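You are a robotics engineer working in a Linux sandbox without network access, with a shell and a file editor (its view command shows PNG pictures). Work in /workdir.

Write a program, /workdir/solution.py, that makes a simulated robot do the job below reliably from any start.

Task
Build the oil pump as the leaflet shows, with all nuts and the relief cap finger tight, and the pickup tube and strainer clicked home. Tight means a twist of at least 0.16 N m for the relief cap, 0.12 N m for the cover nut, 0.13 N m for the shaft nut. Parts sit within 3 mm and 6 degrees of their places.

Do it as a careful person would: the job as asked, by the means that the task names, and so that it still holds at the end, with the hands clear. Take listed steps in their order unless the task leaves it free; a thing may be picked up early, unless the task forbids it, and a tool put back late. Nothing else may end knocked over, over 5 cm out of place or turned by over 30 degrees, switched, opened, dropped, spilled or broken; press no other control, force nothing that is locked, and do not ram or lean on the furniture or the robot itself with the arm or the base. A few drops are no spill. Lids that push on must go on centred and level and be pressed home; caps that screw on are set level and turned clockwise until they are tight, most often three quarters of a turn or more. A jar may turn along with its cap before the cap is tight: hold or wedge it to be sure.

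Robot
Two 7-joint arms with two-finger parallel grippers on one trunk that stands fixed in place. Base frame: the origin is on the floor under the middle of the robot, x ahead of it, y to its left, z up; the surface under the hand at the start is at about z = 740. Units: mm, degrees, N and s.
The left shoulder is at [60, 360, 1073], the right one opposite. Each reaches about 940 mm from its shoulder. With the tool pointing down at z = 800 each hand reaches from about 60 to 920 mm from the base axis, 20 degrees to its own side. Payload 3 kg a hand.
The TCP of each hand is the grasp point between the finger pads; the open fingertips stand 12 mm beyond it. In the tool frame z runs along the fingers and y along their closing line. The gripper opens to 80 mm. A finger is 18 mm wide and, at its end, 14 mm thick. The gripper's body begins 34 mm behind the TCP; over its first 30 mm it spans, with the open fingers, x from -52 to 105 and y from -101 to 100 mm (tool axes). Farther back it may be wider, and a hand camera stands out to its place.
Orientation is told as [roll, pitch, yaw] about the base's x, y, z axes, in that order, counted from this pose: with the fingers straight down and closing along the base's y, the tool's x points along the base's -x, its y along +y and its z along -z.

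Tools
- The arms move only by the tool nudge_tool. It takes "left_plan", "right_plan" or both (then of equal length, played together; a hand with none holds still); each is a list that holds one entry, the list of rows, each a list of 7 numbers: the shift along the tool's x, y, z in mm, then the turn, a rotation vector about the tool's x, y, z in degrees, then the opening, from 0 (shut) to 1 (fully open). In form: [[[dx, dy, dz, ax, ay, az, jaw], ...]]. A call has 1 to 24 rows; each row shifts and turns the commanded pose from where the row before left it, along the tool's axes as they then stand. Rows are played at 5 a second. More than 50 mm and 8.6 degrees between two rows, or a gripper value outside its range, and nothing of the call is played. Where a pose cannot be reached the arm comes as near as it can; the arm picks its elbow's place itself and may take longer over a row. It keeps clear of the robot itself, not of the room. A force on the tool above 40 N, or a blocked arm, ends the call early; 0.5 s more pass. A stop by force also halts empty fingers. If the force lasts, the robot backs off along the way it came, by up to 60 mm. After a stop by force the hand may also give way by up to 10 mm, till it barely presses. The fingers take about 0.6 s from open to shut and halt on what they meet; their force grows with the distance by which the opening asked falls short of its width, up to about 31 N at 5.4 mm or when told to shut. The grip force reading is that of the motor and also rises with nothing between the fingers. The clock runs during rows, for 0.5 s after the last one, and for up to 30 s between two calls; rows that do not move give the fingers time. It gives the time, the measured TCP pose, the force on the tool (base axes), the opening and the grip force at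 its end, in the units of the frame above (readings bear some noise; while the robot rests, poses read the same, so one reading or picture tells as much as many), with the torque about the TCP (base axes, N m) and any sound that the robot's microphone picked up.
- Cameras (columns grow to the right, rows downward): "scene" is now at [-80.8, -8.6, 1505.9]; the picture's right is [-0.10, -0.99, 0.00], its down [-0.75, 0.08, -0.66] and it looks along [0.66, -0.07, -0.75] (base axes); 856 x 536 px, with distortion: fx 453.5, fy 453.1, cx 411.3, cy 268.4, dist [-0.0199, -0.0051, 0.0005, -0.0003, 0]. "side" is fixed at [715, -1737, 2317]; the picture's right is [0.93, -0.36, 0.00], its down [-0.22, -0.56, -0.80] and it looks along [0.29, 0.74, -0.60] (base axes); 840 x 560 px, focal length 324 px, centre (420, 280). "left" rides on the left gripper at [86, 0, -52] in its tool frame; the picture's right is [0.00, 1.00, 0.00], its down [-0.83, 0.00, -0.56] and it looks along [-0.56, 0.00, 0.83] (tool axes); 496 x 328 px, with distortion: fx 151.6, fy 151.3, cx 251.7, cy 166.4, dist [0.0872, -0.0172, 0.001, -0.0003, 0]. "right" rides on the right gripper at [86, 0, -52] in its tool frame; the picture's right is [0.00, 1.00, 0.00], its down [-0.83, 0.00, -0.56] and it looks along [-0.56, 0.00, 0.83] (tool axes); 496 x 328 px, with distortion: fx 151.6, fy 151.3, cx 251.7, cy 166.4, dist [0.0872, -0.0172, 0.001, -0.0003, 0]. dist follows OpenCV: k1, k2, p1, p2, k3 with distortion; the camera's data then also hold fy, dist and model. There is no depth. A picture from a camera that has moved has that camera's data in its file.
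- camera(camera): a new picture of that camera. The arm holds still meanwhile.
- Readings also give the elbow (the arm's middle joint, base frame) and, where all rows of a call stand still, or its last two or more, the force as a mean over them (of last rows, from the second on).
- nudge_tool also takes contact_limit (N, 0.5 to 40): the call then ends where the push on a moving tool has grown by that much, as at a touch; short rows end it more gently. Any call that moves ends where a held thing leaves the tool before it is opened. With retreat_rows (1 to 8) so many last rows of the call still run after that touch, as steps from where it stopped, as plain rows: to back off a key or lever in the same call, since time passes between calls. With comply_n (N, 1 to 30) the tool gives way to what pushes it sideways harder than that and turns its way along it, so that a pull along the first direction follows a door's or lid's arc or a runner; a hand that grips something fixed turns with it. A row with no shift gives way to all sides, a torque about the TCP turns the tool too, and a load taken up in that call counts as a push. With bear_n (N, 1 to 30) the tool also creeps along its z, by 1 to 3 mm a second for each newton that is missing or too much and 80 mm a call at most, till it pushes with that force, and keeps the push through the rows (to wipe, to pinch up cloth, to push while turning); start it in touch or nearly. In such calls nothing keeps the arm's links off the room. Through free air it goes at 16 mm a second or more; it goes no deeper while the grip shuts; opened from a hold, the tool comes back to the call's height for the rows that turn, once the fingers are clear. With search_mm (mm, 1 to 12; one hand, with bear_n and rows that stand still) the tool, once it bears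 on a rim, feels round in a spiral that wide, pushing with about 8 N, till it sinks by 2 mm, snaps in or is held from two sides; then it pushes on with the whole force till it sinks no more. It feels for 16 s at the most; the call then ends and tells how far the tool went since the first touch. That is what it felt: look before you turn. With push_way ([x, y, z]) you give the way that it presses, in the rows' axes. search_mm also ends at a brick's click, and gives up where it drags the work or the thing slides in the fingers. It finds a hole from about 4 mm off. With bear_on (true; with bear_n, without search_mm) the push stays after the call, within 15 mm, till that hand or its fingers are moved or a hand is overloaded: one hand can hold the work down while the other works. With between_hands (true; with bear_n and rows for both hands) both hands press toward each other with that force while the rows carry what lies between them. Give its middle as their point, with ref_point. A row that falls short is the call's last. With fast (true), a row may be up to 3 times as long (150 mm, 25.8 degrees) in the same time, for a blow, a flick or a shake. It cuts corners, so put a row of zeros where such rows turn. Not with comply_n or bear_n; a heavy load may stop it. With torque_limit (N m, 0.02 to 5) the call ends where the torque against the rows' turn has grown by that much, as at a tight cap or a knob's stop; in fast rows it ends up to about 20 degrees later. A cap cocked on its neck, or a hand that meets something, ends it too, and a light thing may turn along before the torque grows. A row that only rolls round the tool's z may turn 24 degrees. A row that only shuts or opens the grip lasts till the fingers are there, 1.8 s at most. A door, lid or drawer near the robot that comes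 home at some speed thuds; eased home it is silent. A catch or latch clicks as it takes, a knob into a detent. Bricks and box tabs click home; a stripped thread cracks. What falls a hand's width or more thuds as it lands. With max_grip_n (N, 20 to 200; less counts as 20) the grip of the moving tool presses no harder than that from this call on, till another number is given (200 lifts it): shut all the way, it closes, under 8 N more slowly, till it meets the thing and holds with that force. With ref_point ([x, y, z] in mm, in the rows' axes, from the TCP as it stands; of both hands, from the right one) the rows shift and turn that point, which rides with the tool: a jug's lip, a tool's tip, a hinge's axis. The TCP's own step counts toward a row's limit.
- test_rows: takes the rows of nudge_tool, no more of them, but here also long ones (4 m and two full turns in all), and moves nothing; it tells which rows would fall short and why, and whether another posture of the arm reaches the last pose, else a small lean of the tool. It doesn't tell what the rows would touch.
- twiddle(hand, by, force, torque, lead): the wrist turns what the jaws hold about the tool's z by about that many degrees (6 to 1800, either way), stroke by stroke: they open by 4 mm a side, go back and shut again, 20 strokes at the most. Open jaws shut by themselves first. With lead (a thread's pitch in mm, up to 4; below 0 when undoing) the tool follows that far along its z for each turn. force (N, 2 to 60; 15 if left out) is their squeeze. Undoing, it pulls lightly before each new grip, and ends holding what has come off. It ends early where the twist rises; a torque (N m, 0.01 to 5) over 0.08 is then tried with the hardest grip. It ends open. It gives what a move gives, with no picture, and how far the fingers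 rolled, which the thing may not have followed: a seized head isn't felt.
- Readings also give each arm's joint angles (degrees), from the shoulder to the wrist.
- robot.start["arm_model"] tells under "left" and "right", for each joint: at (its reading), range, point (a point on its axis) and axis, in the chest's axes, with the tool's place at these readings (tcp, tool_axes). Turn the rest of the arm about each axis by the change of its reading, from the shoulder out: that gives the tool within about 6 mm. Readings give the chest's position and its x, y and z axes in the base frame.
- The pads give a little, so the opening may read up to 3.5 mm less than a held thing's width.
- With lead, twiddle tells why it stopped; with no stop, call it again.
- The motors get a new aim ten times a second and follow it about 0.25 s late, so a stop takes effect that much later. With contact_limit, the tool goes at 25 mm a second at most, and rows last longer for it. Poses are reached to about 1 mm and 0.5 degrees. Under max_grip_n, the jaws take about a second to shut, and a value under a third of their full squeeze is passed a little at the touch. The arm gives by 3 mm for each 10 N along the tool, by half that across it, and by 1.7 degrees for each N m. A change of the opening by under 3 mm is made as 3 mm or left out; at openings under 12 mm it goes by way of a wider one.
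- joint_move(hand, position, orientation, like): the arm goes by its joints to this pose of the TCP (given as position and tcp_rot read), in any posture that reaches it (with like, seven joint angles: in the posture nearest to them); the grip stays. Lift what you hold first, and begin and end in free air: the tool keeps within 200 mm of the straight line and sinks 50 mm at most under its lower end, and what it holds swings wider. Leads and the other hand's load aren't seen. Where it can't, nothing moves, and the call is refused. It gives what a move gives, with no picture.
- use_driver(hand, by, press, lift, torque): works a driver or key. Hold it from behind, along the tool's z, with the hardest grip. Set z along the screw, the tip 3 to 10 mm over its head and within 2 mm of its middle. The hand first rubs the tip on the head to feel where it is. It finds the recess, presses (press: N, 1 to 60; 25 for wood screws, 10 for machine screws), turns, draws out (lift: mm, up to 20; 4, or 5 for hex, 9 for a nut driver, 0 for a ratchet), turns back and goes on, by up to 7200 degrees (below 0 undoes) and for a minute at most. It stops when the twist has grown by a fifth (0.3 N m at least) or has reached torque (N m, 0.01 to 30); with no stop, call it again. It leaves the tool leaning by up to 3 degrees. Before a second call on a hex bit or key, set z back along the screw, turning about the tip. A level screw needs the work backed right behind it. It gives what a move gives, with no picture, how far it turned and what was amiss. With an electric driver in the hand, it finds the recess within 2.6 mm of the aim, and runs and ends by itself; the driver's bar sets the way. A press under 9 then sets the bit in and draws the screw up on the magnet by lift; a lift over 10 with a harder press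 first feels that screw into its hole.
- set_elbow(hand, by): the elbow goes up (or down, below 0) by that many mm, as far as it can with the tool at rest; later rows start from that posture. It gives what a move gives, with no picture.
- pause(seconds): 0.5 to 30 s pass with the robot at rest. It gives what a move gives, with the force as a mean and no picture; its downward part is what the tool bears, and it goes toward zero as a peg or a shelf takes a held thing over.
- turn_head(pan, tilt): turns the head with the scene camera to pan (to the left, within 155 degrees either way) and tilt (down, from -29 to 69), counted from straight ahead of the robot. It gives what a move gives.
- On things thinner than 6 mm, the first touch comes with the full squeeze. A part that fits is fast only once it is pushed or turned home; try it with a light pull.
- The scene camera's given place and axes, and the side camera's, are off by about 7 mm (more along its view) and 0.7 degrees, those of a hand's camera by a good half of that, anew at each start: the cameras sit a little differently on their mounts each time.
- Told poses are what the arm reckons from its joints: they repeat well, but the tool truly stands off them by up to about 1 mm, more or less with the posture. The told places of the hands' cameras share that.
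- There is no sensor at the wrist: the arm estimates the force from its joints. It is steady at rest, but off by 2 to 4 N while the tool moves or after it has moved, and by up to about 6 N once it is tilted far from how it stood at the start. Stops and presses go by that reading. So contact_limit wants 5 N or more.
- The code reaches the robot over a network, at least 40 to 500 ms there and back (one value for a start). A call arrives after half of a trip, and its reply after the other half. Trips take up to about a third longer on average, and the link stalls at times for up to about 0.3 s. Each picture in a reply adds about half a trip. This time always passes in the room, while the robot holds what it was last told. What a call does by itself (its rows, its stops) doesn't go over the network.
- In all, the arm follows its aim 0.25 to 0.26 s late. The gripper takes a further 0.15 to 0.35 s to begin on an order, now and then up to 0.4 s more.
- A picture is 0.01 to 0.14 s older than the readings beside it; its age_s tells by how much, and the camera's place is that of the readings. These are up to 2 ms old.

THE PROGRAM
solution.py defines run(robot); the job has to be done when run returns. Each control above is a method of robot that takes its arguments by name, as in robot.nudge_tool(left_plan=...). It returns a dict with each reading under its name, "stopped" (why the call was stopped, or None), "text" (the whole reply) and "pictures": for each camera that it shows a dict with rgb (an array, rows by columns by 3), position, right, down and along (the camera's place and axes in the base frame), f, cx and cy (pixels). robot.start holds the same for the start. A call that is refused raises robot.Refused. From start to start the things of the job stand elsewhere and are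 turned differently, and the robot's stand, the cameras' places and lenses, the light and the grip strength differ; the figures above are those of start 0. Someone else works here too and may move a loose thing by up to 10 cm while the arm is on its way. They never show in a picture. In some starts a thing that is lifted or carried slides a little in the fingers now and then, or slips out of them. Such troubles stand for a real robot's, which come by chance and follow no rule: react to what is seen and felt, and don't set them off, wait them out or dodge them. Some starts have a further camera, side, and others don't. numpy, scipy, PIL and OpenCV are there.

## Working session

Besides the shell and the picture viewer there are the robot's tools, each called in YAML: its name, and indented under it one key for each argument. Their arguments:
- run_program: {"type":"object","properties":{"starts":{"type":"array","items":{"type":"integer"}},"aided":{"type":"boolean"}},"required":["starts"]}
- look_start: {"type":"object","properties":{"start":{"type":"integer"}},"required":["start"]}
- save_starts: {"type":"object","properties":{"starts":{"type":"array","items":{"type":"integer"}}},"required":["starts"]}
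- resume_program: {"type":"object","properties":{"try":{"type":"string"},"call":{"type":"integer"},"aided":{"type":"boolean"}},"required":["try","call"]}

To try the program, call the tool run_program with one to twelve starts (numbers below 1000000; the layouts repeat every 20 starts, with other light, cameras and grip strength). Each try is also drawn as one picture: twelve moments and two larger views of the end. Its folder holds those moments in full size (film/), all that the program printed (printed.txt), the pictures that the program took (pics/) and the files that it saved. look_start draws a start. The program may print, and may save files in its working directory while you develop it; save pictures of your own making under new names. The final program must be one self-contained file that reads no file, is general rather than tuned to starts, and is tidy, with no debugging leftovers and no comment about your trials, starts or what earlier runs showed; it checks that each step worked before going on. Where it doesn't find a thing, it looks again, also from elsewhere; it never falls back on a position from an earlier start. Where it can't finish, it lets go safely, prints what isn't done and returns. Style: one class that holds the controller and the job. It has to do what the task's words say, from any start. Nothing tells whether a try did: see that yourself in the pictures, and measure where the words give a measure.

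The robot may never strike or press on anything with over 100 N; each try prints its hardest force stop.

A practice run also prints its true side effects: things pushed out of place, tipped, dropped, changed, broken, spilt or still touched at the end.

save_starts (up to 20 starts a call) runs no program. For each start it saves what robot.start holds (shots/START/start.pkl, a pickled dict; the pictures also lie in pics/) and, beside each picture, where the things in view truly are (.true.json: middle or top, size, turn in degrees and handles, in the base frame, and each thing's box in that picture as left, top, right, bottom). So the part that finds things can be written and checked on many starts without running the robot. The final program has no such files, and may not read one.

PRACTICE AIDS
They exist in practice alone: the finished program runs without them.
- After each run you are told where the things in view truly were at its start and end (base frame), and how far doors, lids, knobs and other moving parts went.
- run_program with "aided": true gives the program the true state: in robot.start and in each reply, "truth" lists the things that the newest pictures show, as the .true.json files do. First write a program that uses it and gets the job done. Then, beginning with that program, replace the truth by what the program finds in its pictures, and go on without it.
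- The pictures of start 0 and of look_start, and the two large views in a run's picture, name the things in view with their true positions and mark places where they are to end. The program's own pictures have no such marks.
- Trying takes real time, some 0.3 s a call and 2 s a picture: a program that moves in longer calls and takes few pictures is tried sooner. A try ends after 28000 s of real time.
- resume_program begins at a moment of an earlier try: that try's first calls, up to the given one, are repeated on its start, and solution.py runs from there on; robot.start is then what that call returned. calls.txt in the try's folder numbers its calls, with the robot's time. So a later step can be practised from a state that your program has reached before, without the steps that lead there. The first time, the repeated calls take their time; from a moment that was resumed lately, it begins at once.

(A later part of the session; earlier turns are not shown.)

View /workdir/v/a.png

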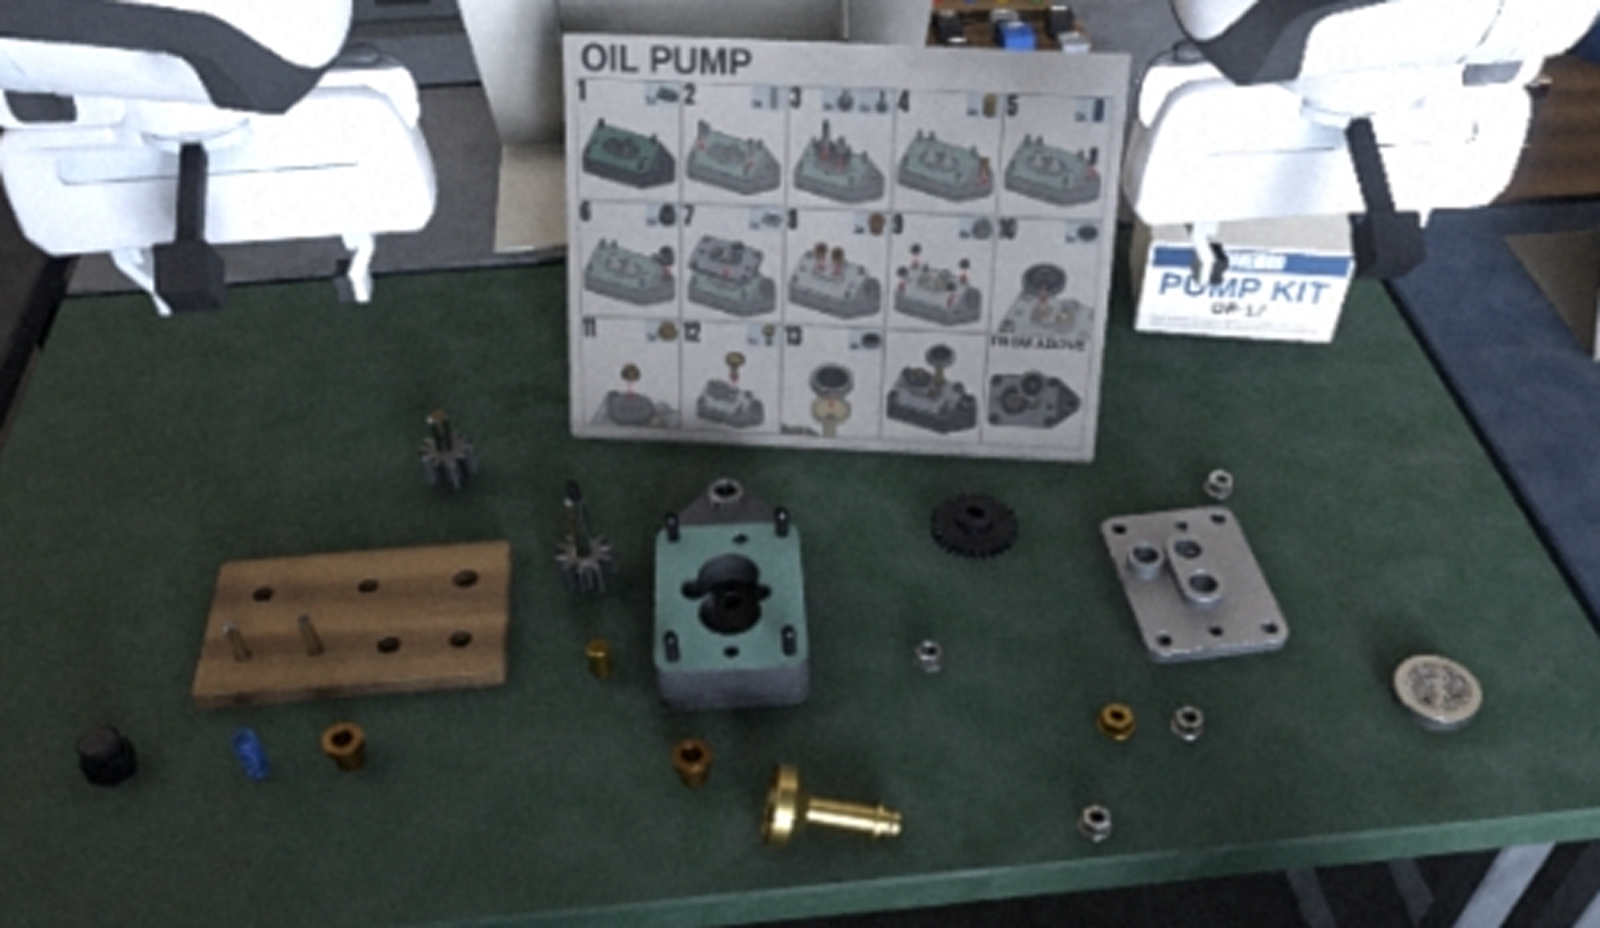

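View /workdir/v/m0.png

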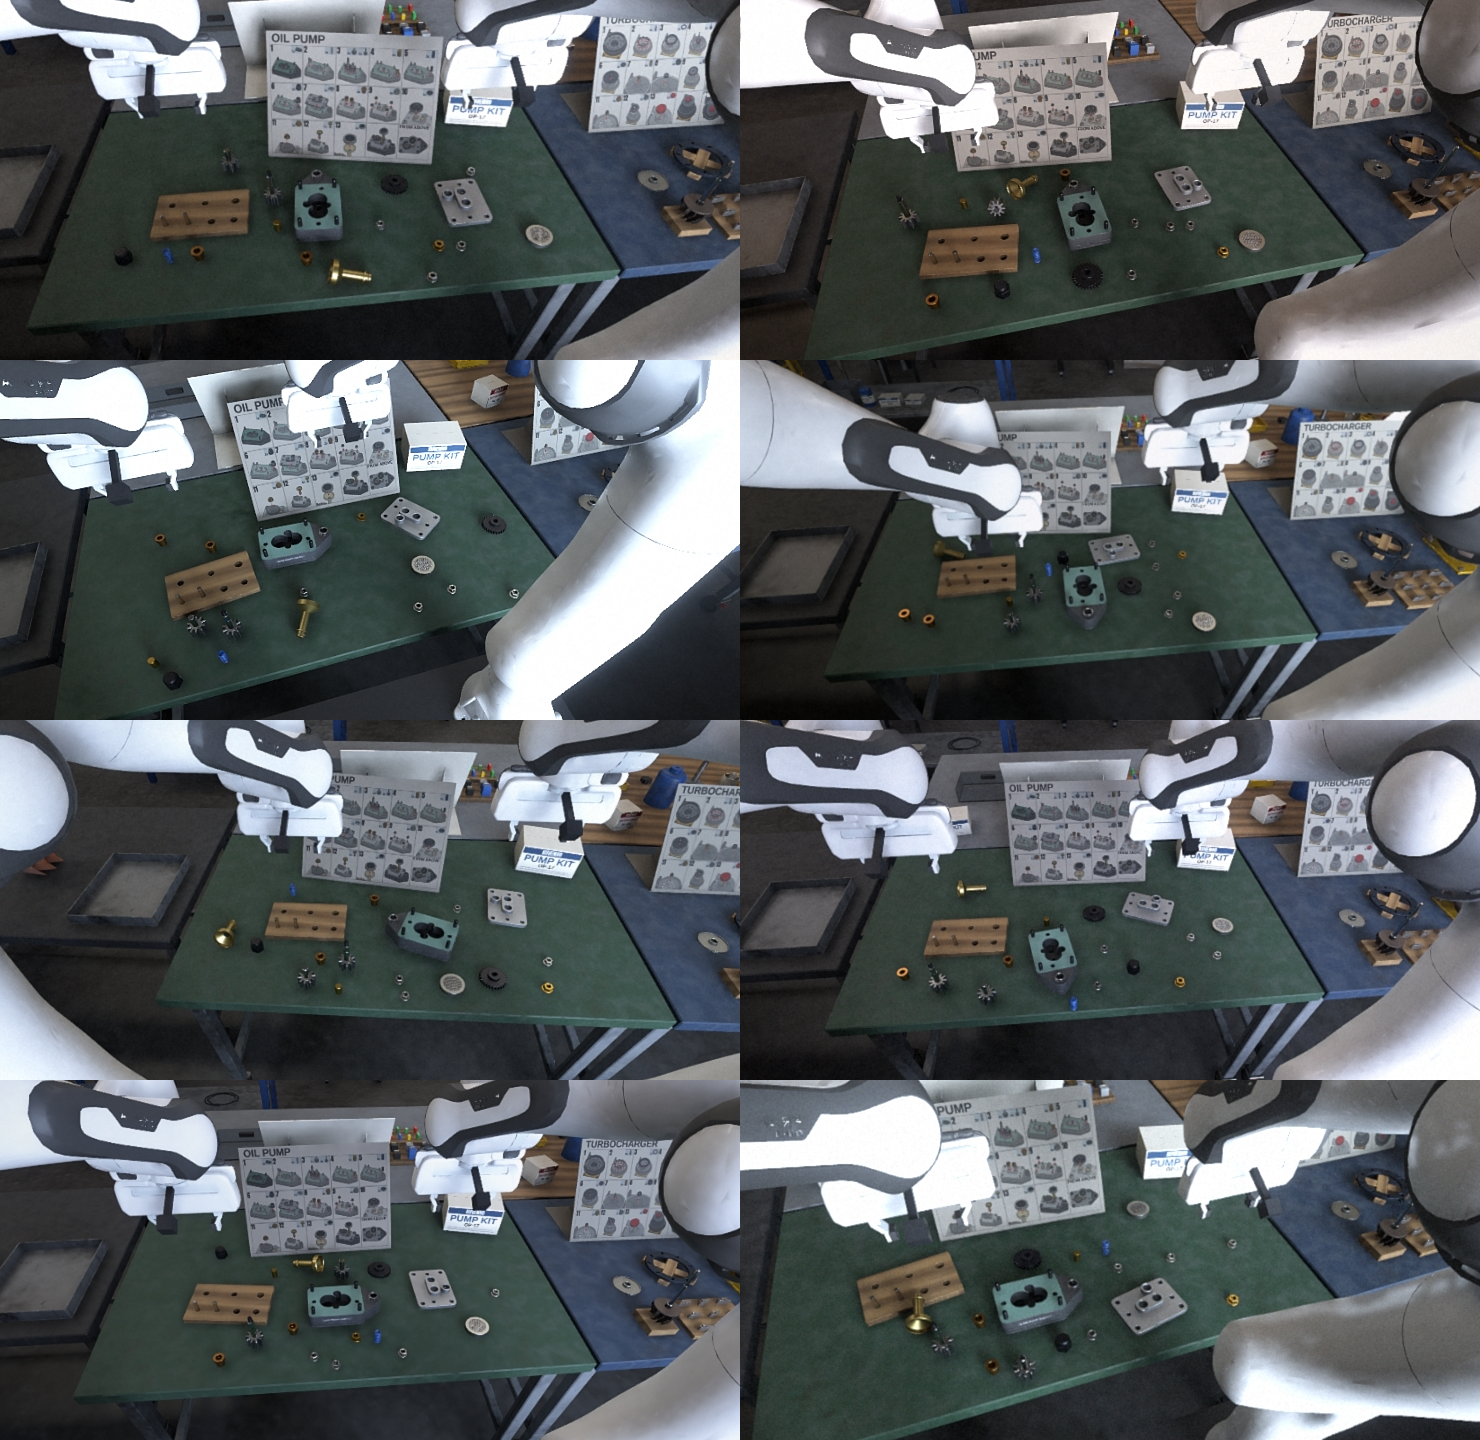

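View /workdir/v/m1.png

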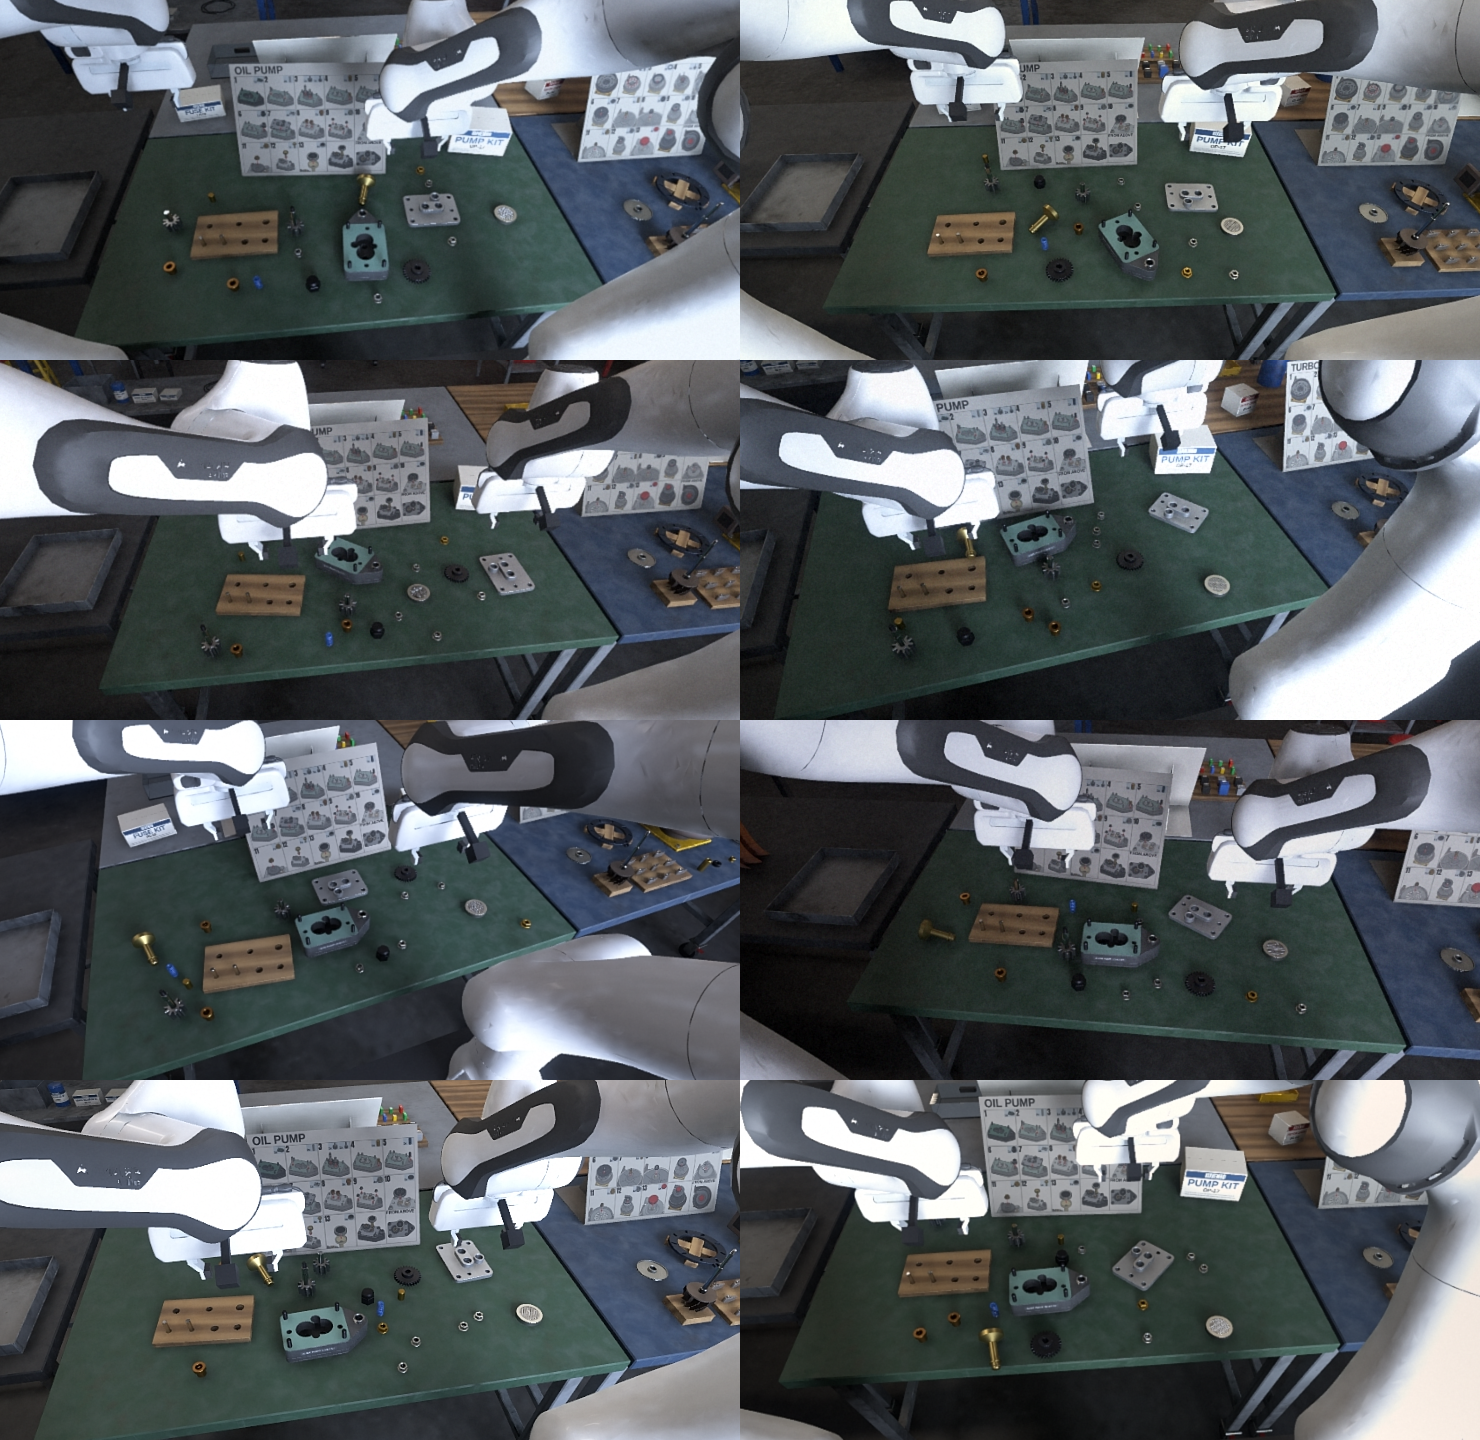

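View /workdir/v/m2.png

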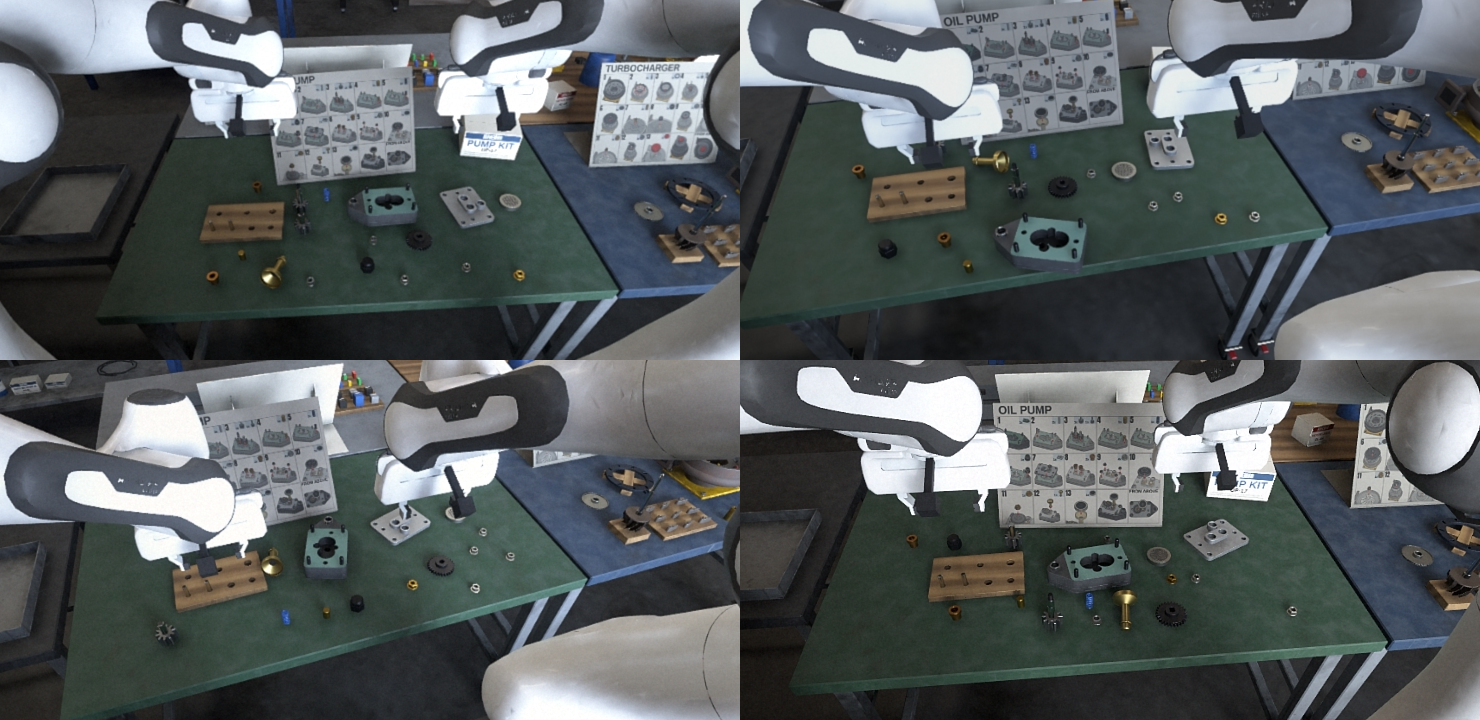

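```bash
cd /workdir; python3 -c "
import json,glob,pickle
for i in range(20):
    d={}
    for f in glob.glob(f'shots/{i}/pics/*.true.json'):
        for t in json.load(open(f))['things']:
            d[(t['name'],tuple(t['centre']))]=t
    s=pickle.load(open(f'shots/{i}/start.pkl','rb'))
    print(i,len(d),s['left_position'],s['right_position'],s['chest position'],s['head pan, tilt'])
    print('   ','; '.join(f\"{k[0]} {k[1][0]:.0f},{k[1][1]:.0f},{t['foot_top_z'][0]:.0f} y{t['yaw']:.0f}\"+(f\" t{t['tilt']}\" if t['tilt'] else '') for k,t in sorted(d.items())))
"
```

```text
0 16 [608.3, 217.3, 1062.4] [578.6, -341.9, 1056.8] [0.1, -0.1, 1073.0] [-5.9, 48.6]
    cover nut 427,-238,740 y17; cover nut 500,-319,740 y27; cover nut 579,-154,740 y108; cover nut 730,-409,740 y-167; dowel 624,272,744 y-90; dowel 624,322,744 y-90; drive gear 705,-209,740 y-137; flanged bush 495,15,740 y108; flanged bush 534,242,740 y-78; long-shaft gear 680,83,740 y29; oil pump body 644,-20,740 y-3; pump cover 629,-358,740 y2; relief cap 545,399,740 y-17; relief plunger 594,75,740 y-53; relief spring 533,302,740 y26; short-shaft gear 807,189,740 y51
1 16 [616.7, 115.0, 1000.2] [539.7, -421.6, 1061.2] [0.1, -0.0, 1073.0] [-12.2, 50.0]
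    cover nut 411,-205,740 y-146; cover nut 517,-380,740 y-75; cover nut 524,-333,740 y11; cover nut 553,-253,740 y-34; dowel 524,161,744 y-97; dowel 530,210,744 y-97; drive gear 427,-111,740 y-23; flanged bush 426,211,740 y115; flanged bush 748,-119,740 y40; long-shaft gear 668,272,740 y-14; oil pump body 600,-132,740 y2; pump cover 645,-407,740 y-175; relief cap 427,71,740 y-34; relief plunger 700,145,740 y-111; relief spring 497,-11,740 y120; short-shaft gear 672,62,727 y82 t113
2 16 [496.6, 186.1, 1071.6] [583.5, -185.4, 1042.2] [-0.0, 0.1, 1073.0] [-16.1, 55.5]
    cover nut 285,-528,740 y-94; cover nut 316,-293,740 y31; cover nut 340,-390,740 y-176; cover nut 433,-44,740 y18; dowel 480,239,744 y-83; dowel 486,189,744 y-83; drive gear 503,-591,740 y141; flanged bush 636,160,740 y-61; flanged bush 700,288,740 y92; long-shaft gear 370,129,740 y1; oil pump body 578,-57,740 y-92; pump cover 594,-380,740 y36; relief cap 289,265,740 y61; relief plunger 341,304,740 y160; relief spring 310,157,740 y-25; short-shaft gear 397,205,740 y-147
3 16 [516.0, 120.7, 1007.2] [583.6, -283.0, 1092.0] [0.1, 0.1, 1072.9] [-5.9, 47.8]
    cover nut 499,-276,740 y41; cover nut 559,-315,740 y-145; cover nut 674,-281,740 y138; cover nut 774,-291,740 y150; dowel 649,303,744 y-87; dowel 652,253,744 y-87; drive gear 605,-192,740 y54; flanged bush 526,332,740 y-51; flanged bush 551,398,740 y34; long-shaft gear 583,68,740 y115; oil pump body 565,-64,740 y-179; pump cover 760,-169,740 y99; relief cap 728,-13,740 y107; relief plunger 572,135,740 y139; relief spring 679,30,740 y111; short-shaft gear 493,122,740 y-108
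4 16 [602.6, 172.0, 1031.8] [573.4, -299.2, 1093.6] [0.0, -0.0, 1073.0] [2.7, 48.0]
    cover nut 439,-79,740 y38; cover nut 485,-66,740 y-54; cover nut 560,-441,740 y-131; cover nut 743,-237,740 y-83; dowel 638,205,744 y-90; dowel 638,255,744 y-90; drive gear 501,-293,740 y-61; flanged bush 532,128,740 y-130; flanged bush 756,-2,740 y84; long-shaft gear 517,62,740 y3; oil pump body 627,-121,740 y69; pump cover 755,-377,740 y-9; relief cap 570,297,740 y103; relief plunger 443,76,740 y82; relief spring 786,238,740 y156; short-shaft gear 461,152,740 y-4
5 16 [507.7, 273.9, 1092.7] [603.7, -245.8, 1040.1] [-0.1, 0.0, 1073.2] [-4.3, 48.1]
    cover nut 470,-76,740 y-34; cover nut 541,-404,740 y-151; cover nut 589,-106,740 y38; cover nut 612,-351,740 y67; dowel 631,288,744 y-91; dowel 631,338,744 y-91; drive gear 728,-93,740 y169; flanged bush 536,404,740 y100; flanged bush 556,145,740 y86; long-shaft gear 494,308,740 y22; oil pump body 545,28,740 y-170; pump cover 737,-255,740 y-114; relief cap 513,-172,740 y-85; relief plunger 697,46,740 y96; relief spring 412,-13,740 y-26; short-shaft gear 450,189,740 y57
6 16 [550.6, 238.7, 1070.9] [588.5, -283.7, 1067.7] [0.0, -0.1, 1073.0] [-5.0, 47.1]
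    cover nut 443,-22,740 y-133; cover nut 465,-182,740 y132; cover nut 469,28,740 y-40; cover nut 645,-469,740 y-164; dowel 624,272,744 y-96; dowel 630,322,744 y-96; drive gear 758,-163,740 y-63; flanged bush 467,244,740 y125; flanged bush 549,78,740 y-138; long-shaft gear 518,166,740 y126; oil pump body 614,-53,740 y-89; pump cover 673,-297,740 y-178; relief cap 857,294,740 y128; relief plunger 758,133,740 y-24; relief spring 507,-126,740 y-81; short-shaft gear 738,-55,740 y-16
7 16 [408.0, 44.4, 1090.9] [411.6, -451.7, 996.1] [-0.1, -0.0, 1072.9] [-18.0, 52.6]
    cover nut 384,-190,740 y83; cover nut 530,-601,740 y-110; cover nut 533,-438,740 y103; cover nut 542,-306,740 y-144; dowel 589,225,744 y-82; dowel 596,176,744 y-82; drive gear 634,-114,740 y161; flanged bush 365,19,740 y108; flanged bush 483,25,740 y149; long-shaft gear 439,102,740 y-157; oil pump body 492,-110,740 y-90; pump cover 417,-332,740 y-78; relief cap 377,-126,740 y-142; relief plunger 598,-224,740 y159; relief spring 600,-296,740 y-106; short-shaft gear 336,-38,740 y-5
8 16 [603.7, 326.4, 1083.2] [503.5, -191.9, 1009.9] [-0.1, -0.1, 1073.1] [-5.5, 52.3]
    cover nut 305,-105,740 y94; cover nut 446,-315,740 y57; cover nut 447,74,740 y124; cover nut 653,-303,740 y82; dowel 488,255,744 y-90; dowel 488,305,744 y-90; drive gear 367,-207,740 y-108; flanged bush 365,220,740 y178; flanged bush 425,374,740 y-175; long-shaft gear 516,77,740 y-174; oil pump body 449,-90,740 y-3; pump cover 553,-285,740 y-92; relief cap 352,39,740 y-111; relief plunger 649,307,740 y86; relief spring 365,165,740 y-133; short-shaft gear 560,392,740 y156
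9 16 [591.3, 214.7, 1079.2] [496.3, -237.1, 1092.2] [0.0, -0.1, 1072.9] [-1.3, 49.4]
    cover nut 410,-358,740 y60; cover nut 510,-279,740 y-145; cover nut 643,-149,740 y-180; cover nut 748,-111,740 y59; dowel 523,366,744 y-88; dowel 524,316,744 y-88; drive gear 436,63,740 y-118; flanged bush 419,246,740 y-46; flanged bush 557,15,740 y169; long-shaft gear 727,264,740 y-87; oil pump body 487,-118,740 y-154; pump cover 674,-305,740 y87; relief cap 742,129,740 y132; relief plunger 853,304,740 y55; relief spring 507,102,740 y-82; short-shaft gear 677,3,740 y57
10 16 [408.2, 45.1, 1085.7] [517.6, -393.5, 1021.3] [0.1, -0.1, 1072.9] [-5.7, 46.6]
    cover nut 451,-256,740 y99; cover nut 520,-176,740 y-141; cover nut 562,-401,740 y179; cover nut 683,-257,740 y26; dowel 603,190,744 y-98; dowel 609,240,744 y-98; drive gear 649,-361,740 y160; flanged bush 455,209,740 y-53; flanged bush 496,-46,740 y-82; long-shaft gear 468,267,740 y-98; oil pump body 707,-81,740 y-128; pump cover 634,-494,740 y5; relief cap 477,-116,740 y53; relief plunger 777,224,740 y-3; relief spring 461,-1,740 y0; short-shaft gear 551,-53,740 y-85
11 16 [479.1, 76.6, 997.9] [586.7, -324.0, 1043.7] [-0.0, -0.0, 1073.0] [-14.8, 50.6]
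    cover nut 478,-128,740 y153; cover nut 642,-245,740 y-84; cover nut 687,-258,740 y-88; cover nut 742,-286,740 y-120; dowel 576,171,744 y-95; dowel 581,221,744 y-95; drive gear 567,-309,740 y-160; flanged bush 409,-89,740 y7; flanged bush 459,-41,740 y21; long-shaft gear 437,215,740 y-99; oil pump body 685,-114,740 y-78; pump cover 704,-494,740 y42; relief cap 438,95,740 y0; relief plunger 505,227,740 y97; relief spring 768,150,740 y97; short-shaft gear 567,-114,740 y112
12 16 [583.0, -35.7, 1051.9] [375.4, -359.9, 1060.6] [-0.1, 0.1, 1072.8] [-19.8, 53.2]
    cover nut 386,-213,740 y-125; cover nut 416,-339,740 y-128; cover nut 572,-533,740 y-64; cover nut 572,-419,740 y133; dowel 464,65,744 y-99; dowel 471,114,744 y-99; drive gear 653,-459,740 y-24; flanged bush 378,144,740 y-155; flanged bush 636,118,740 y172; long-shaft gear 410,208,740 y-101; oil pump body 510,-193,740 y-90; pump cover 667,-257,740 y91; relief cap 401,-280,740 y-11; relief plunger 474,180,740 y-45; relief spring 522,210,740 y150; short-shaft gear 613,-81,740 y-77
13 16 [539.8, 163.4, 1050.5] [534.4, -235.5, 1006.4] [-0.0, 0.1, 1073.2] [5.3, 47.8]
    cover nut 473,-391,740 y-111; cover nut 476,-12,740 y51; cover nut 513,-82,740 y40; cover nut 708,-38,740 y109; dowel 638,305,744 y-90; dowel 638,355,744 y-90; drive gear 520,-178,740 y-94; flanged bush 497,274,740 y-146; flanged bush 748,435,740 y102; long-shaft gear 578,134,740 y86; oil pump body 610,7,740 y-90; pump cover 744,-195,740 y57; relief cap 494,95,740 y16; relief plunger 754,-23,740 y47; relief spring 739,140,740 y-75; short-shaft gear 777,295,740 y-74
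14 16 [405.4, 64.7, 1072.5] [492.3, -349.8, 1004.9] [0.0, -0.1, 1073.0] [-8.5, 48.0]
    cover nut 413,-207,740 y-141; cover nut 475,-251,740 y150; cover nut 499,-367,740 y82; cover nut 522,-411,740 y65; dowel 581,231,744 y-95; dowel 585,280,744 y-95; drive gear 679,-284,740 y119; flanged bush 469,205,740 y-39; flanged bush 777,164,740 y-170; long-shaft gear 663,-33,740 y-74; oil pump body 521,-60,740 y-87; pump cover 711,-440,740 y-175; relief cap 617,-171,740 y-99; relief plunger 610,-250,740 y174; relief spring 571,-191,740 y177; short-shaft gear 732,-76,740 y-118
15 16 [485.2, 227.3, 1006.3] [636.5, -130.5, 997.1] [-0.0, 0.1, 1073.1] [-4.8, 52.4]
    cover nut 397,-166,740 y115; cover nut 592,-340,740 y-133; cover nut 635,-318,740 y176; cover nut 681,-41,740 y180; dowel 591,371,744 y-89; dowel 592,321,744 y-89; drive gear 397,55,740 y-146; flanged bush 434,325,740 y97; flanged bush 471,256,740 y101; long-shaft gear 817,348,740 y-75; oil pump body 537,42,740 y-87; pump cover 617,-191,740 y-43; relief cap 646,11,740 y64; relief plunger 714,12,740 y33; relief spring 490,169,740 y115; short-shaft gear 719,127,740 y85
16 16 [646.1, 179.0, 1045.6] [589.2, -289.6, 1072.7] [-0.1, -0.2, 1072.9] [-2.7, 47.0]
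    cover nut 461,-145,740 y-133; cover nut 469,77,740 y-140; cover nut 487,-298,740 y150; cover nut 590,-83,740 y-148; dowel 643,284,744 y-90; dowel 643,334,744 y-90; drive gear 582,-199,740 y-78; flanged bush 484,304,740 y36; flanged bush 808,237,740 y-74; long-shaft gear 711,107,740 y7; oil pump body 696,-112,740 y92; pump cover 697,-351,740 y-167; relief cap 502,-60,740 y-68; relief plunger 551,246,740 y-146; relief spring 757,35,740 y71; short-shaft gear 634,99,740 y-165
17 16 [526.7, 109.7, 1008.7] [424.5, -295.5, 1079.5] [-0.1, 0.0, 1073.0] [-10.4, 49.3]
    cover nut 507,-492,740 y-110; cover nut 580,-283,740 y-44; cover nut 598,-346,740 y62; cover nut 710,-168,740 y72; dowel 688,255,744 y-90; dowel 688,305,744 y-90; drive gear 678,-95,740 y167; flanged bush 561,168,740 y46; flanged bush 812,369,740 y-175; long-shaft gear 672,6,740 y137; oil pump body 510,-22,740 y71; pump cover 763,-374,740 y-7; relief cap 561,283,740 y-154; relief plunger 484,122,740 y98; relief spring 803,-42,740 y-36; short-shaft gear 855,188,740 y107
18 16 [482.2, 47.5, 994.0] [430.2, -331.8, 1052.6] [-0.0, 0.1, 1073.0] [-17.9, 49.0]
    cover nut 455,-506,740 y-9; cover nut 523,-644,740 y-162; cover nut 571,-565,740 y-162; cover nut 627,-623,740 y-144; dowel 634,146,744 y-89; dowel 635,96,744 y-89; drive gear 548,-460,740 y122; flanged bush 795,26,740 y-4; flanged bush 849,213,740 y51; long-shaft gear 784,100,740 y-130; oil pump body 685,-206,740 y-19; pump cover 725,-423,740 y110; relief cap 490,-221,740 y-155; relief plunger 485,-147,740 y147; relief spring 498,-57,740 y-179; short-shaft gear 526,195,740 y27
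19 16 [525.9, 149.9, 1080.1] [633.3, -289.5, 1024.9] [-0.1, -0.0, 1073.0] [-5.9, 45.4]
    cover nut 547,-516,740 y-129; cover nut 560,-89,740 y159; cover nut 665,-332,740 y-11; cover nut 821,-144,740 y101; dowel 681,243,744 y-88; dowel 682,193,744 y-88; drive gear 562,-251,740 y2; flanged bush 597,207,740 y18; flanged bush 843,336,740 y17; long-shaft gear 553,4,740 y50; oil pump body 701,-82,740 y98; pump cover 800,-417,740 y-64; relief cap 831,234,740 y68; relief plunger 618,70,740 y-130; relief spring 604,-78,740 y169; short-shaft gear 821,88,740 y-104
```

```bash
mkdir -p /workdir/dev; cd /workdir; cat > dev/base.py <<'EOF'
import numpy as np, cv2, pickle, json, time
from scipy.spatial.transform import Rotation as Rot
R0=np.diag([-1.,1.,-1.])
def rpy2R(r): return Rot.from_euler('xyz',r,degrees=True).as_matrix()@R0
def R2rpy(R): return Rot.from_matrix(R@R0).as_euler('xyz',degrees=True)
class Cam:
    def __init__(s,p):
        s.rgb=p.get('rgb'); s.c=np.array(p['position'],float)
        s.R=np.array([p['right'],p['down'],p['along']],float)
        s.K=np.array([[p['f'],0,p['cx']],[0,p.get('fy',p['f']),p['cy']],[0,0,1.]])
        s.d=np.array(p.get('dist',[0]*5),float)
    def proj(s,P):
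        P=np.asarray(P,float); q=(P-s.c)@s.R.T
        x=q[...,0]/q[...,2]; y=q[...,1]/q[...,2]; r=x*x+y*y; k1,k2,p1,p2,k3=s.d
        g=1+k1*r+k2*r*r+k3*r**3
        return np.stack([s.K[0,0]*(x*g+2*p1*x*y+p2*(r+2*x*x))+s.K[0,2],s.K[1,1]*(y*g+p1*(r+2*y*y)+2*p2*x*y)+s.K[1,2]],-1)
    def ray(s,uv):
        uv=np.asarray(uv,float); n=cv2.undistortPointsIter(uv.reshape(-1,1,2),s.K,s.d,None,None,(3,50,1e-9)).reshape(-1,2)
        return (np.c_[n,np.ones(len(n))]@s.R).reshape(uv.shape[:-1]+(3,))
    def onz(s,uv,z):
        d=s.ray(uv); return s.c+d*((z-s.c[2])/d[...,2])[...,None]
class Bot:
    def __init__(s,robot):
        s.r=robot; s.last=robot.start; s.jaw={'left':1.,'right':1.}; s.n=0; s.log=[]
    def pose(s,h): return np.array(s.last[h+'_position'],float),rpy2R(s.last[h+'_tcp_rot'])
    def call(s,name,**kw):
        t=time.time(); o=getattr(s.r,name)(**kw); s.n+=1
        if 'left_position' in o: s.last=o
        print(f"#{s.n} {name} {time.time()-t:.1f}s pics={list(o.get('pictures',{}))} stopped={o.get('stopped')}")
        return o
    def rows(s,p,R,p1,R1,jaw,step=45,ang=8):
        rv=Rot.from_matrix(R.T@R1).as_rotvec(degrees=True)
        n=max(1,int(np.ceil(max(np.linalg.norm(p1-p)/step,np.linalg.norm(rv)/ang))))
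        out=[];Rk=R;dR=Rot.from_rotvec(rv/n,degrees=True).as_matrix()
        for k in range(n):
            out.append([*map(float,Rk.T@(p1-p)/n),*map(float,rv/n),float(jaw)]); Rk=Rk@dR
        return out
    def go(s,h,p1,R1=None,jaw=None,step=45,**kw):
        p,R=s.pose(h)
        if R1 is None: R1=R
        if np.shape(R1)==(3,): R1=rpy2R(R1)
        if jaw is not None: s.jaw[h]=jaw
        rows=s.rows(p,R,np.array(p1,float),R1,s.jaw[h],step)
        for k in range(0,len(rows),24):
            o=s.call('nudge_tool',**{h+'_plan':[rows[k:k+24]]},**kw)
            if o['stopped']: break
        print('   ',h,s.last[h+'_position'],s.last[h+'_tcp_rot'],s.last[h+'_contact_force'],s.last[h+'_moment'],s.last[h+'_grip_width'],'t',s.last['clock'])
        return o
    def keep(s,o,name):
        pickle.dump(o,open(name+'.pkl','wb'))
EOF
python3 -c "
import sys; sys.path.insert(0,'dev')
from base import *
s=pickle.load(open('shots/0/start.pkl','rb'))
c=Cam(s['pictures']['scene'])
print(c.onz([[329,196],[491,204],[394,311],[430,316],[599,274],[499,285],[211,277],[308,273],[309,229]],740))
print(c.ray([[326,70],[504,76]]),c.c)
print(Cam(s['pictures']['left']).onz([[215,315]],900))
"
cat > dev/e1.py <<'EOF'
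def run(robot):
    b=Bot(robot)
    o=b.go('left',[560,330,1062]); print(o['text'])
    print([k for k in o])
    o=b.call('camera',camera='scene'); print(o['text'], list(o))
    for i,(y,z) in enumerate([(-200,1000),(-100,1000),(0,1000),(0,900),(-100,900),(-200,900)]):
        o=b.go('right',[740 if z>950 else 710,y,z],[0,-25,0]); b.keep(o,f'leaf{i}')
        if 'right' not in o['pictures']: b.keep(b.call('camera',camera='right'),f'leaf{i}')
EOF
cat dev/base.py dev/e1.py > solution.py
```

```text
[[ 864.20299079  110.17128354  740.        ]
 [ 788.84472942 -305.39681005  740.        ]
 [ 476.26855635  -30.33569319  740.        ]
 [ 455.94099699 -103.10358384  740.        ]
 [ 530.12692263 -493.83358761  740.        ]
 [ 522.18558106 -263.63751225  740.        ]
 [ 610.78512754  366.90148371  740.        ]
 [ 600.24481526  152.45967176  740.        ]
 [ 743.35171966  156.68205334  740.        ]]
[[ 1.00549707  0.08551486 -0.45957582]
 [ 0.9547972  -0.30588705 -0.46834121]] [ -80.8   -8.6 1505.9]
[[1442.11476506   58.99457621  900.        ]]
```

```bash
cd /workdir; cat > dev/e1.py <<'EOF'
def run(robot):
    b=Bot(robot)
    o=b.go('left',[560,400,1062]); print(o['text'])
    print([k for k in o])
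    o=b.call('camera',camera='scene'); print(o['text'], list(o))
    i=0
    for z,ys in [(990,[-230,-100,30]),(925,[30,-100,-230]),(865,[-230,-100,30])]:
        for y in ys:
            x=826+(y+100)*0.18+(z-740)*0.25-45
            o=b.go('right',[x,y,z],[0,-35,-10]); b.keep(o,f'leaf{i}')
            if 'right' not in o['pictures']: b.keep(b.call('camera',camera='right'),f'leaf{i}')
            i+=1
EOF
cat dev/base.py dev/e1.py > solution.py
```

```text
(no output)
```

run_program:
  starts: [0]

```text
start 0: the program ran to its end; ended at 17 s after 20 calls; force stops 0; side effects: none; picture: runs/002_start0/film.png
truly, at the start (base frame, mm): oil pump body middle [644.0, -20.0, 772.0], turned -3.0 degrees; dowel middle [624.0, 322.0, 765.0], turned -90.0 degrees; dowel middle [624.0, 272.0, 765.0], turned -90.0 degrees; long-shaft gear middle [680.0, 83.0, 790.0], turned 29.0 degrees; short-shaft gear middle [807.0, 189.0, 773.0], turned 51.0 degrees; relief plunger middle [594.0, 75.0, 753.0], turned -53.0 degrees; relief spring middle [533.0, 302.0, 758.0], turned 26.0 degrees; pump cover middle [629.0, -358.0, 752.0], turned 2.0 degrees; flanged bush middle [534.0, 242.0, 752.0], turned -78.0 degrees; flanged bush middle [495.0, 15.0, 752.0], turned 108.0 degrees; drive gear middle [705.0, -209.0, 750.0], turned -137.0 degrees; relief cap middle [545.0, 399.0, 755.0], turned -17.0 degrees; cover nut middle [500.0, -319.0, 745.0], turned 27.0 degrees; cover nut middle [427.0, -238.0, 745.0], turned 17.0 degrees; cover nut middle [579.0, -154.0, 745.0], turned 108.0 degrees; cover nut middle [730.0, -409.0, 745.0], turned -167.0 degrees
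truly, at the end (base frame, mm): oil pump body middle [644.0, -20.0, 772.0], turned -3.0 degrees; dowel middle [624.0, 322.0, 765.0], turned -90.0 degrees; dowel middle [624.0, 272.0, 765.0], turned -90.0 degrees; long-shaft gear middle [680.0, 83.0, 790.0], turned 29.0 degrees; short-shaft gear middle [807.0, 189.0, 773.0], turned 51.0 degrees; relief plunger middle [594.0, 75.0, 753.0], turned -53.0 degrees; relief spring middle [533.0, 302.0, 758.0], turned 26.0 degrees; pump cover middle [629.0, -358.0, 752.0], turned 2.0 degrees; flanged bush middle [534.0, 242.0, 752.0], turned -78.0 degrees; flanged bush middle [495.0, 15.0, 752.0], turned 108.0 degrees; drive gear middle [705.0, -209.0, 750.0], turned -137.0 degrees; relief cap middle [545.0, 399.0, 755.0], turned -17.0 degrees; cover nut middle [500.0, -319.0, 745.0], turned 27.0 degrees; cover nut middle [427.0, -238.0, 745.0], turned 17.0 degrees; cover nut middle [579.0, -154.0, 745.0], turned 108.0 degrees; cover nut middle [730.0, -409.0, 745.0], turned -167.0 degrees
rce: 0.1
right_joint angles: [1.9, -4.0, 0.1, 125.5, 0.0, 58.5, 2.0]
right_elbow: [120.0, -358.2, 1394.1]
left joints allow a turn about the tool's z of: [200.0, -120.0]
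chest position: [0.1, -0.2, 1073.0]
chest axes: [[1.0, 0.0, 0.0], [0.0, 1.0, 0.0001], [0.0, -0.0001, 1.0]]
head pan, tilt: [-5.9, 48.6]
['stopped', 'text', 'clock', 'left_position', 'left_tcp_rot', 'left_contact_force', 'left_moment', 'left_grip_width', 'left_grasp_force', 'left_joint angles', 'left_elbow', 'right_position', 'right_tcp_rot', 'right_contact_force', 'right_moment', 'right_grip_width', 'right_grasp_force', 'right_joint angles', 'right_elbow', "left joints allow a turn about the tool's z of", 'chest position', 'chest axes', 'head pan, tilt', 'pictures']
#2 camera 1.2s pics=['scene'] stopped=None
taken ['stopped', 'text', 'taken', 'pictures']
#3 nudge_tool 0.7s pics=[] stopped=None
    right [819.6, -228.7, 990.0] [0.1, -34.9, -9.9] [2.9, -1.0, 0.2] [0.04, 0.11, 0.14] 80.1 t 4.0
#4 camera 1.1s pics=['right'] stopped=None
#5 nudge_tool 0.5s pics=[] stopped=None
    right [844.6, -102.2, 989.9] [-0.2, -35.0, -10.1] [1.5, -0.6, -0.1] [0.03, 0.12, 0.07] 80.1 t 5.3
#6 camera 0.8s pics=['right'] stopped=None
#7 nudge_tool 0.7s pics=[] stopped=None
    right [863.6, 23.0, 989.5] [-0.1, -35.2, -10.0] [3.2, 0.4, -0.7] [-0.04, 0.19, 0.1] 80.1 t 7.1
#8 camera 1.1s pics=['right'] stopped=None
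#9 nudge_tool 0.4s pics=[] stopped=None
    right [850.7, 29.9, 925.7] [-0.1, -35.3, -10.0] [2.8, 1.5, -0.4] [-0.12, 0.18, -0.09] 80.1 t 8.4
#10 camera 0.4s pics=['right'] stopped=None
#11 nudge_tool 0.7s pics=[] stopped=None
    right [828.0, -99.6, 923.1] [0.5, -34.8, -9.9] [1.5, -0.6, 0.8] [0.02, 0.15, 0.24] 80.1 t 10.5
#12 camera 0.5s pics=['right'] stopped=None
#13 nudge_tool 0.7s pics=[] stopped=None
    right [803.7, -228.6, 926.6] [-0.1, -34.8, -10.0] [1.6, -0.4, -0.1] [0.03, 0.03, 0.01] 80.1 t 12.6
#14 camera 1.0s pics=['right'] stopped=None
#15 nudge_tool 0.7s pics=[] stopped=None
    right [788.6, -231.9, 865.0] [-0.1, -35.1, -10.0] [2.6, 1.4, -1.3] [-0.14, 0.17, -0.04] 80.1 t 14.5
#16 camera 0.5s pics=['right'] stopped=None
#17 nudge_tool 0.5s pics=[] stopped=None
    right [812.8, -100.7, 865.3] [-0.3, -34.9, -10.1] [1.3, -0.8, 0.8] [0.06, 0.1, 0.17] 80.1 t 15.8
#18 camera 0.4s pics=['right'] stopped=None
#19 nudge_tool 0.5s pics=[] stopped=None
    right [834.9, 30.2, 865.8] [0.2, -35.1, -10.0] [0.6, 0.8, -1.5] [-0.12, -0.09, 0.01] 80.1 t 17.1
#20 camera 0.6s pics=['right'] stopped=None
```

```bash
cd /workdir; ls -R runs/002_start0; cat runs/002_start0/calls.txt | head; python3 -c "
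import cv2,numpy as np,glob
fs=sorted(glob.glob('runs/002_start0/pics/*right.png'))
print(fs)
ims=[cv2.imread(f)[::-1,::-1] for f in fs[-9:]]
cv2.imwrite('v/a.png',np.vstack([np.hstack(ims[j:j+3]) for j in (0,3,6)]))
"
```

```text
runs/002_start0:
calls.txt
film
film.png
leaf0.pkl
leaf1.pkl
leaf2.pkl
leaf3.pkl
leaf4.pkl
leaf5.pkl
leaf6.pkl
leaf7.pkl
leaf8.pkl
pics
printed.txt
solution.py

runs/002_start0/film:
00_0s.png
01_0s.png
02_2s.png
03_2s.png
04_2s.png
05_7s.png
06_7s.png
07_13s.png
08_13s.png
09_13s.png
10_17s.png
11_17s.png

runs/002_start0/pics:
000_left.json
000_left.png
000_right.json
000_right.png
000_scene.json
000_scene.png
000_side.json
000_side.png
002_scene.json
002_scene.png
004_right.json
004_right.png
006_right.json
006_right.png
009_right.json
009_right.png
011_right.json
011_right.png
013_right.json
013_right.png
016_right.json
016_right.png
018_right.json
018_right.png
020_right.json
020_right.png
022_right.json
022_right.png
1 1.6 s nudge_tool
2 1.8 s camera
3 4.0 s nudge_tool
4 4.1 s camera
5 5.3 s nudge_tool
6 5.4 s camera
7 7.1 s nudge_tool
8 7.2 s camera
9 8.4 s nudge_tool
10 8.5 s camera
['runs/002_start0/pics/000_right.png', 'runs/002_start0/pics/004_right.png', 'runs/002_start0/pics/006_right.png', 'runs/002_start0/pics/009_right.png', 'runs/002_start0/pics/011_right.png', 'runs/002_start0/pics/013_right.png', 'runs/002_start0/pics/016_right.png', 'runs/002_start0/pics/018_right.png', 'runs/002_start0/pics/020_right.png', 'runs/002_start0/pics/022_right.png']
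```

View /workdir/v/a.png

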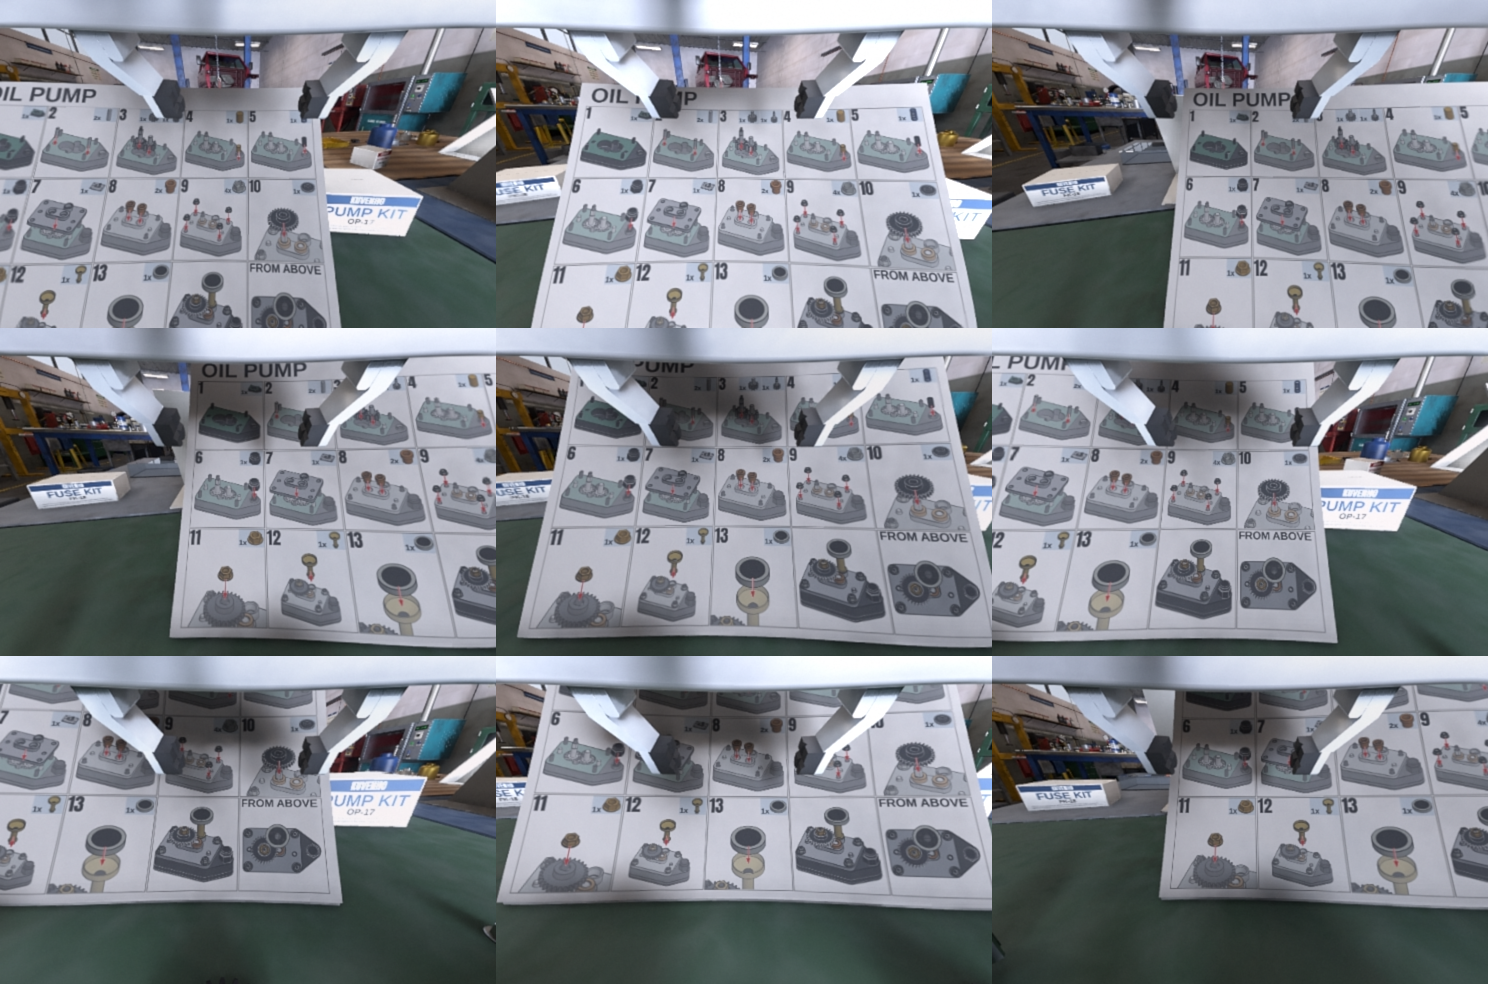

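```bash
cd /workdir; python3 -c "
import cv2,numpy as np,glob
fs=sorted(glob.glob('runs/002_start0/pics/*right.png'))
ims=[cv2.imread(f)[::-1,::-1] for f in fs[-9:]]
def up(a,k): 
    a=cv2.resize(a,None,fx=k,fy=k,interpolation=cv2.INTER_LANCZOS4); return cv2.convertScaleAbs(a,alpha=1.3)
cv2.imwrite('v/a.png',up(ims[1][85:275,60:480],4))
cv2.imwrite('v/b.png',up(ims[4][115:320,20:496],3.6))
"
```

```text
(no output)
```

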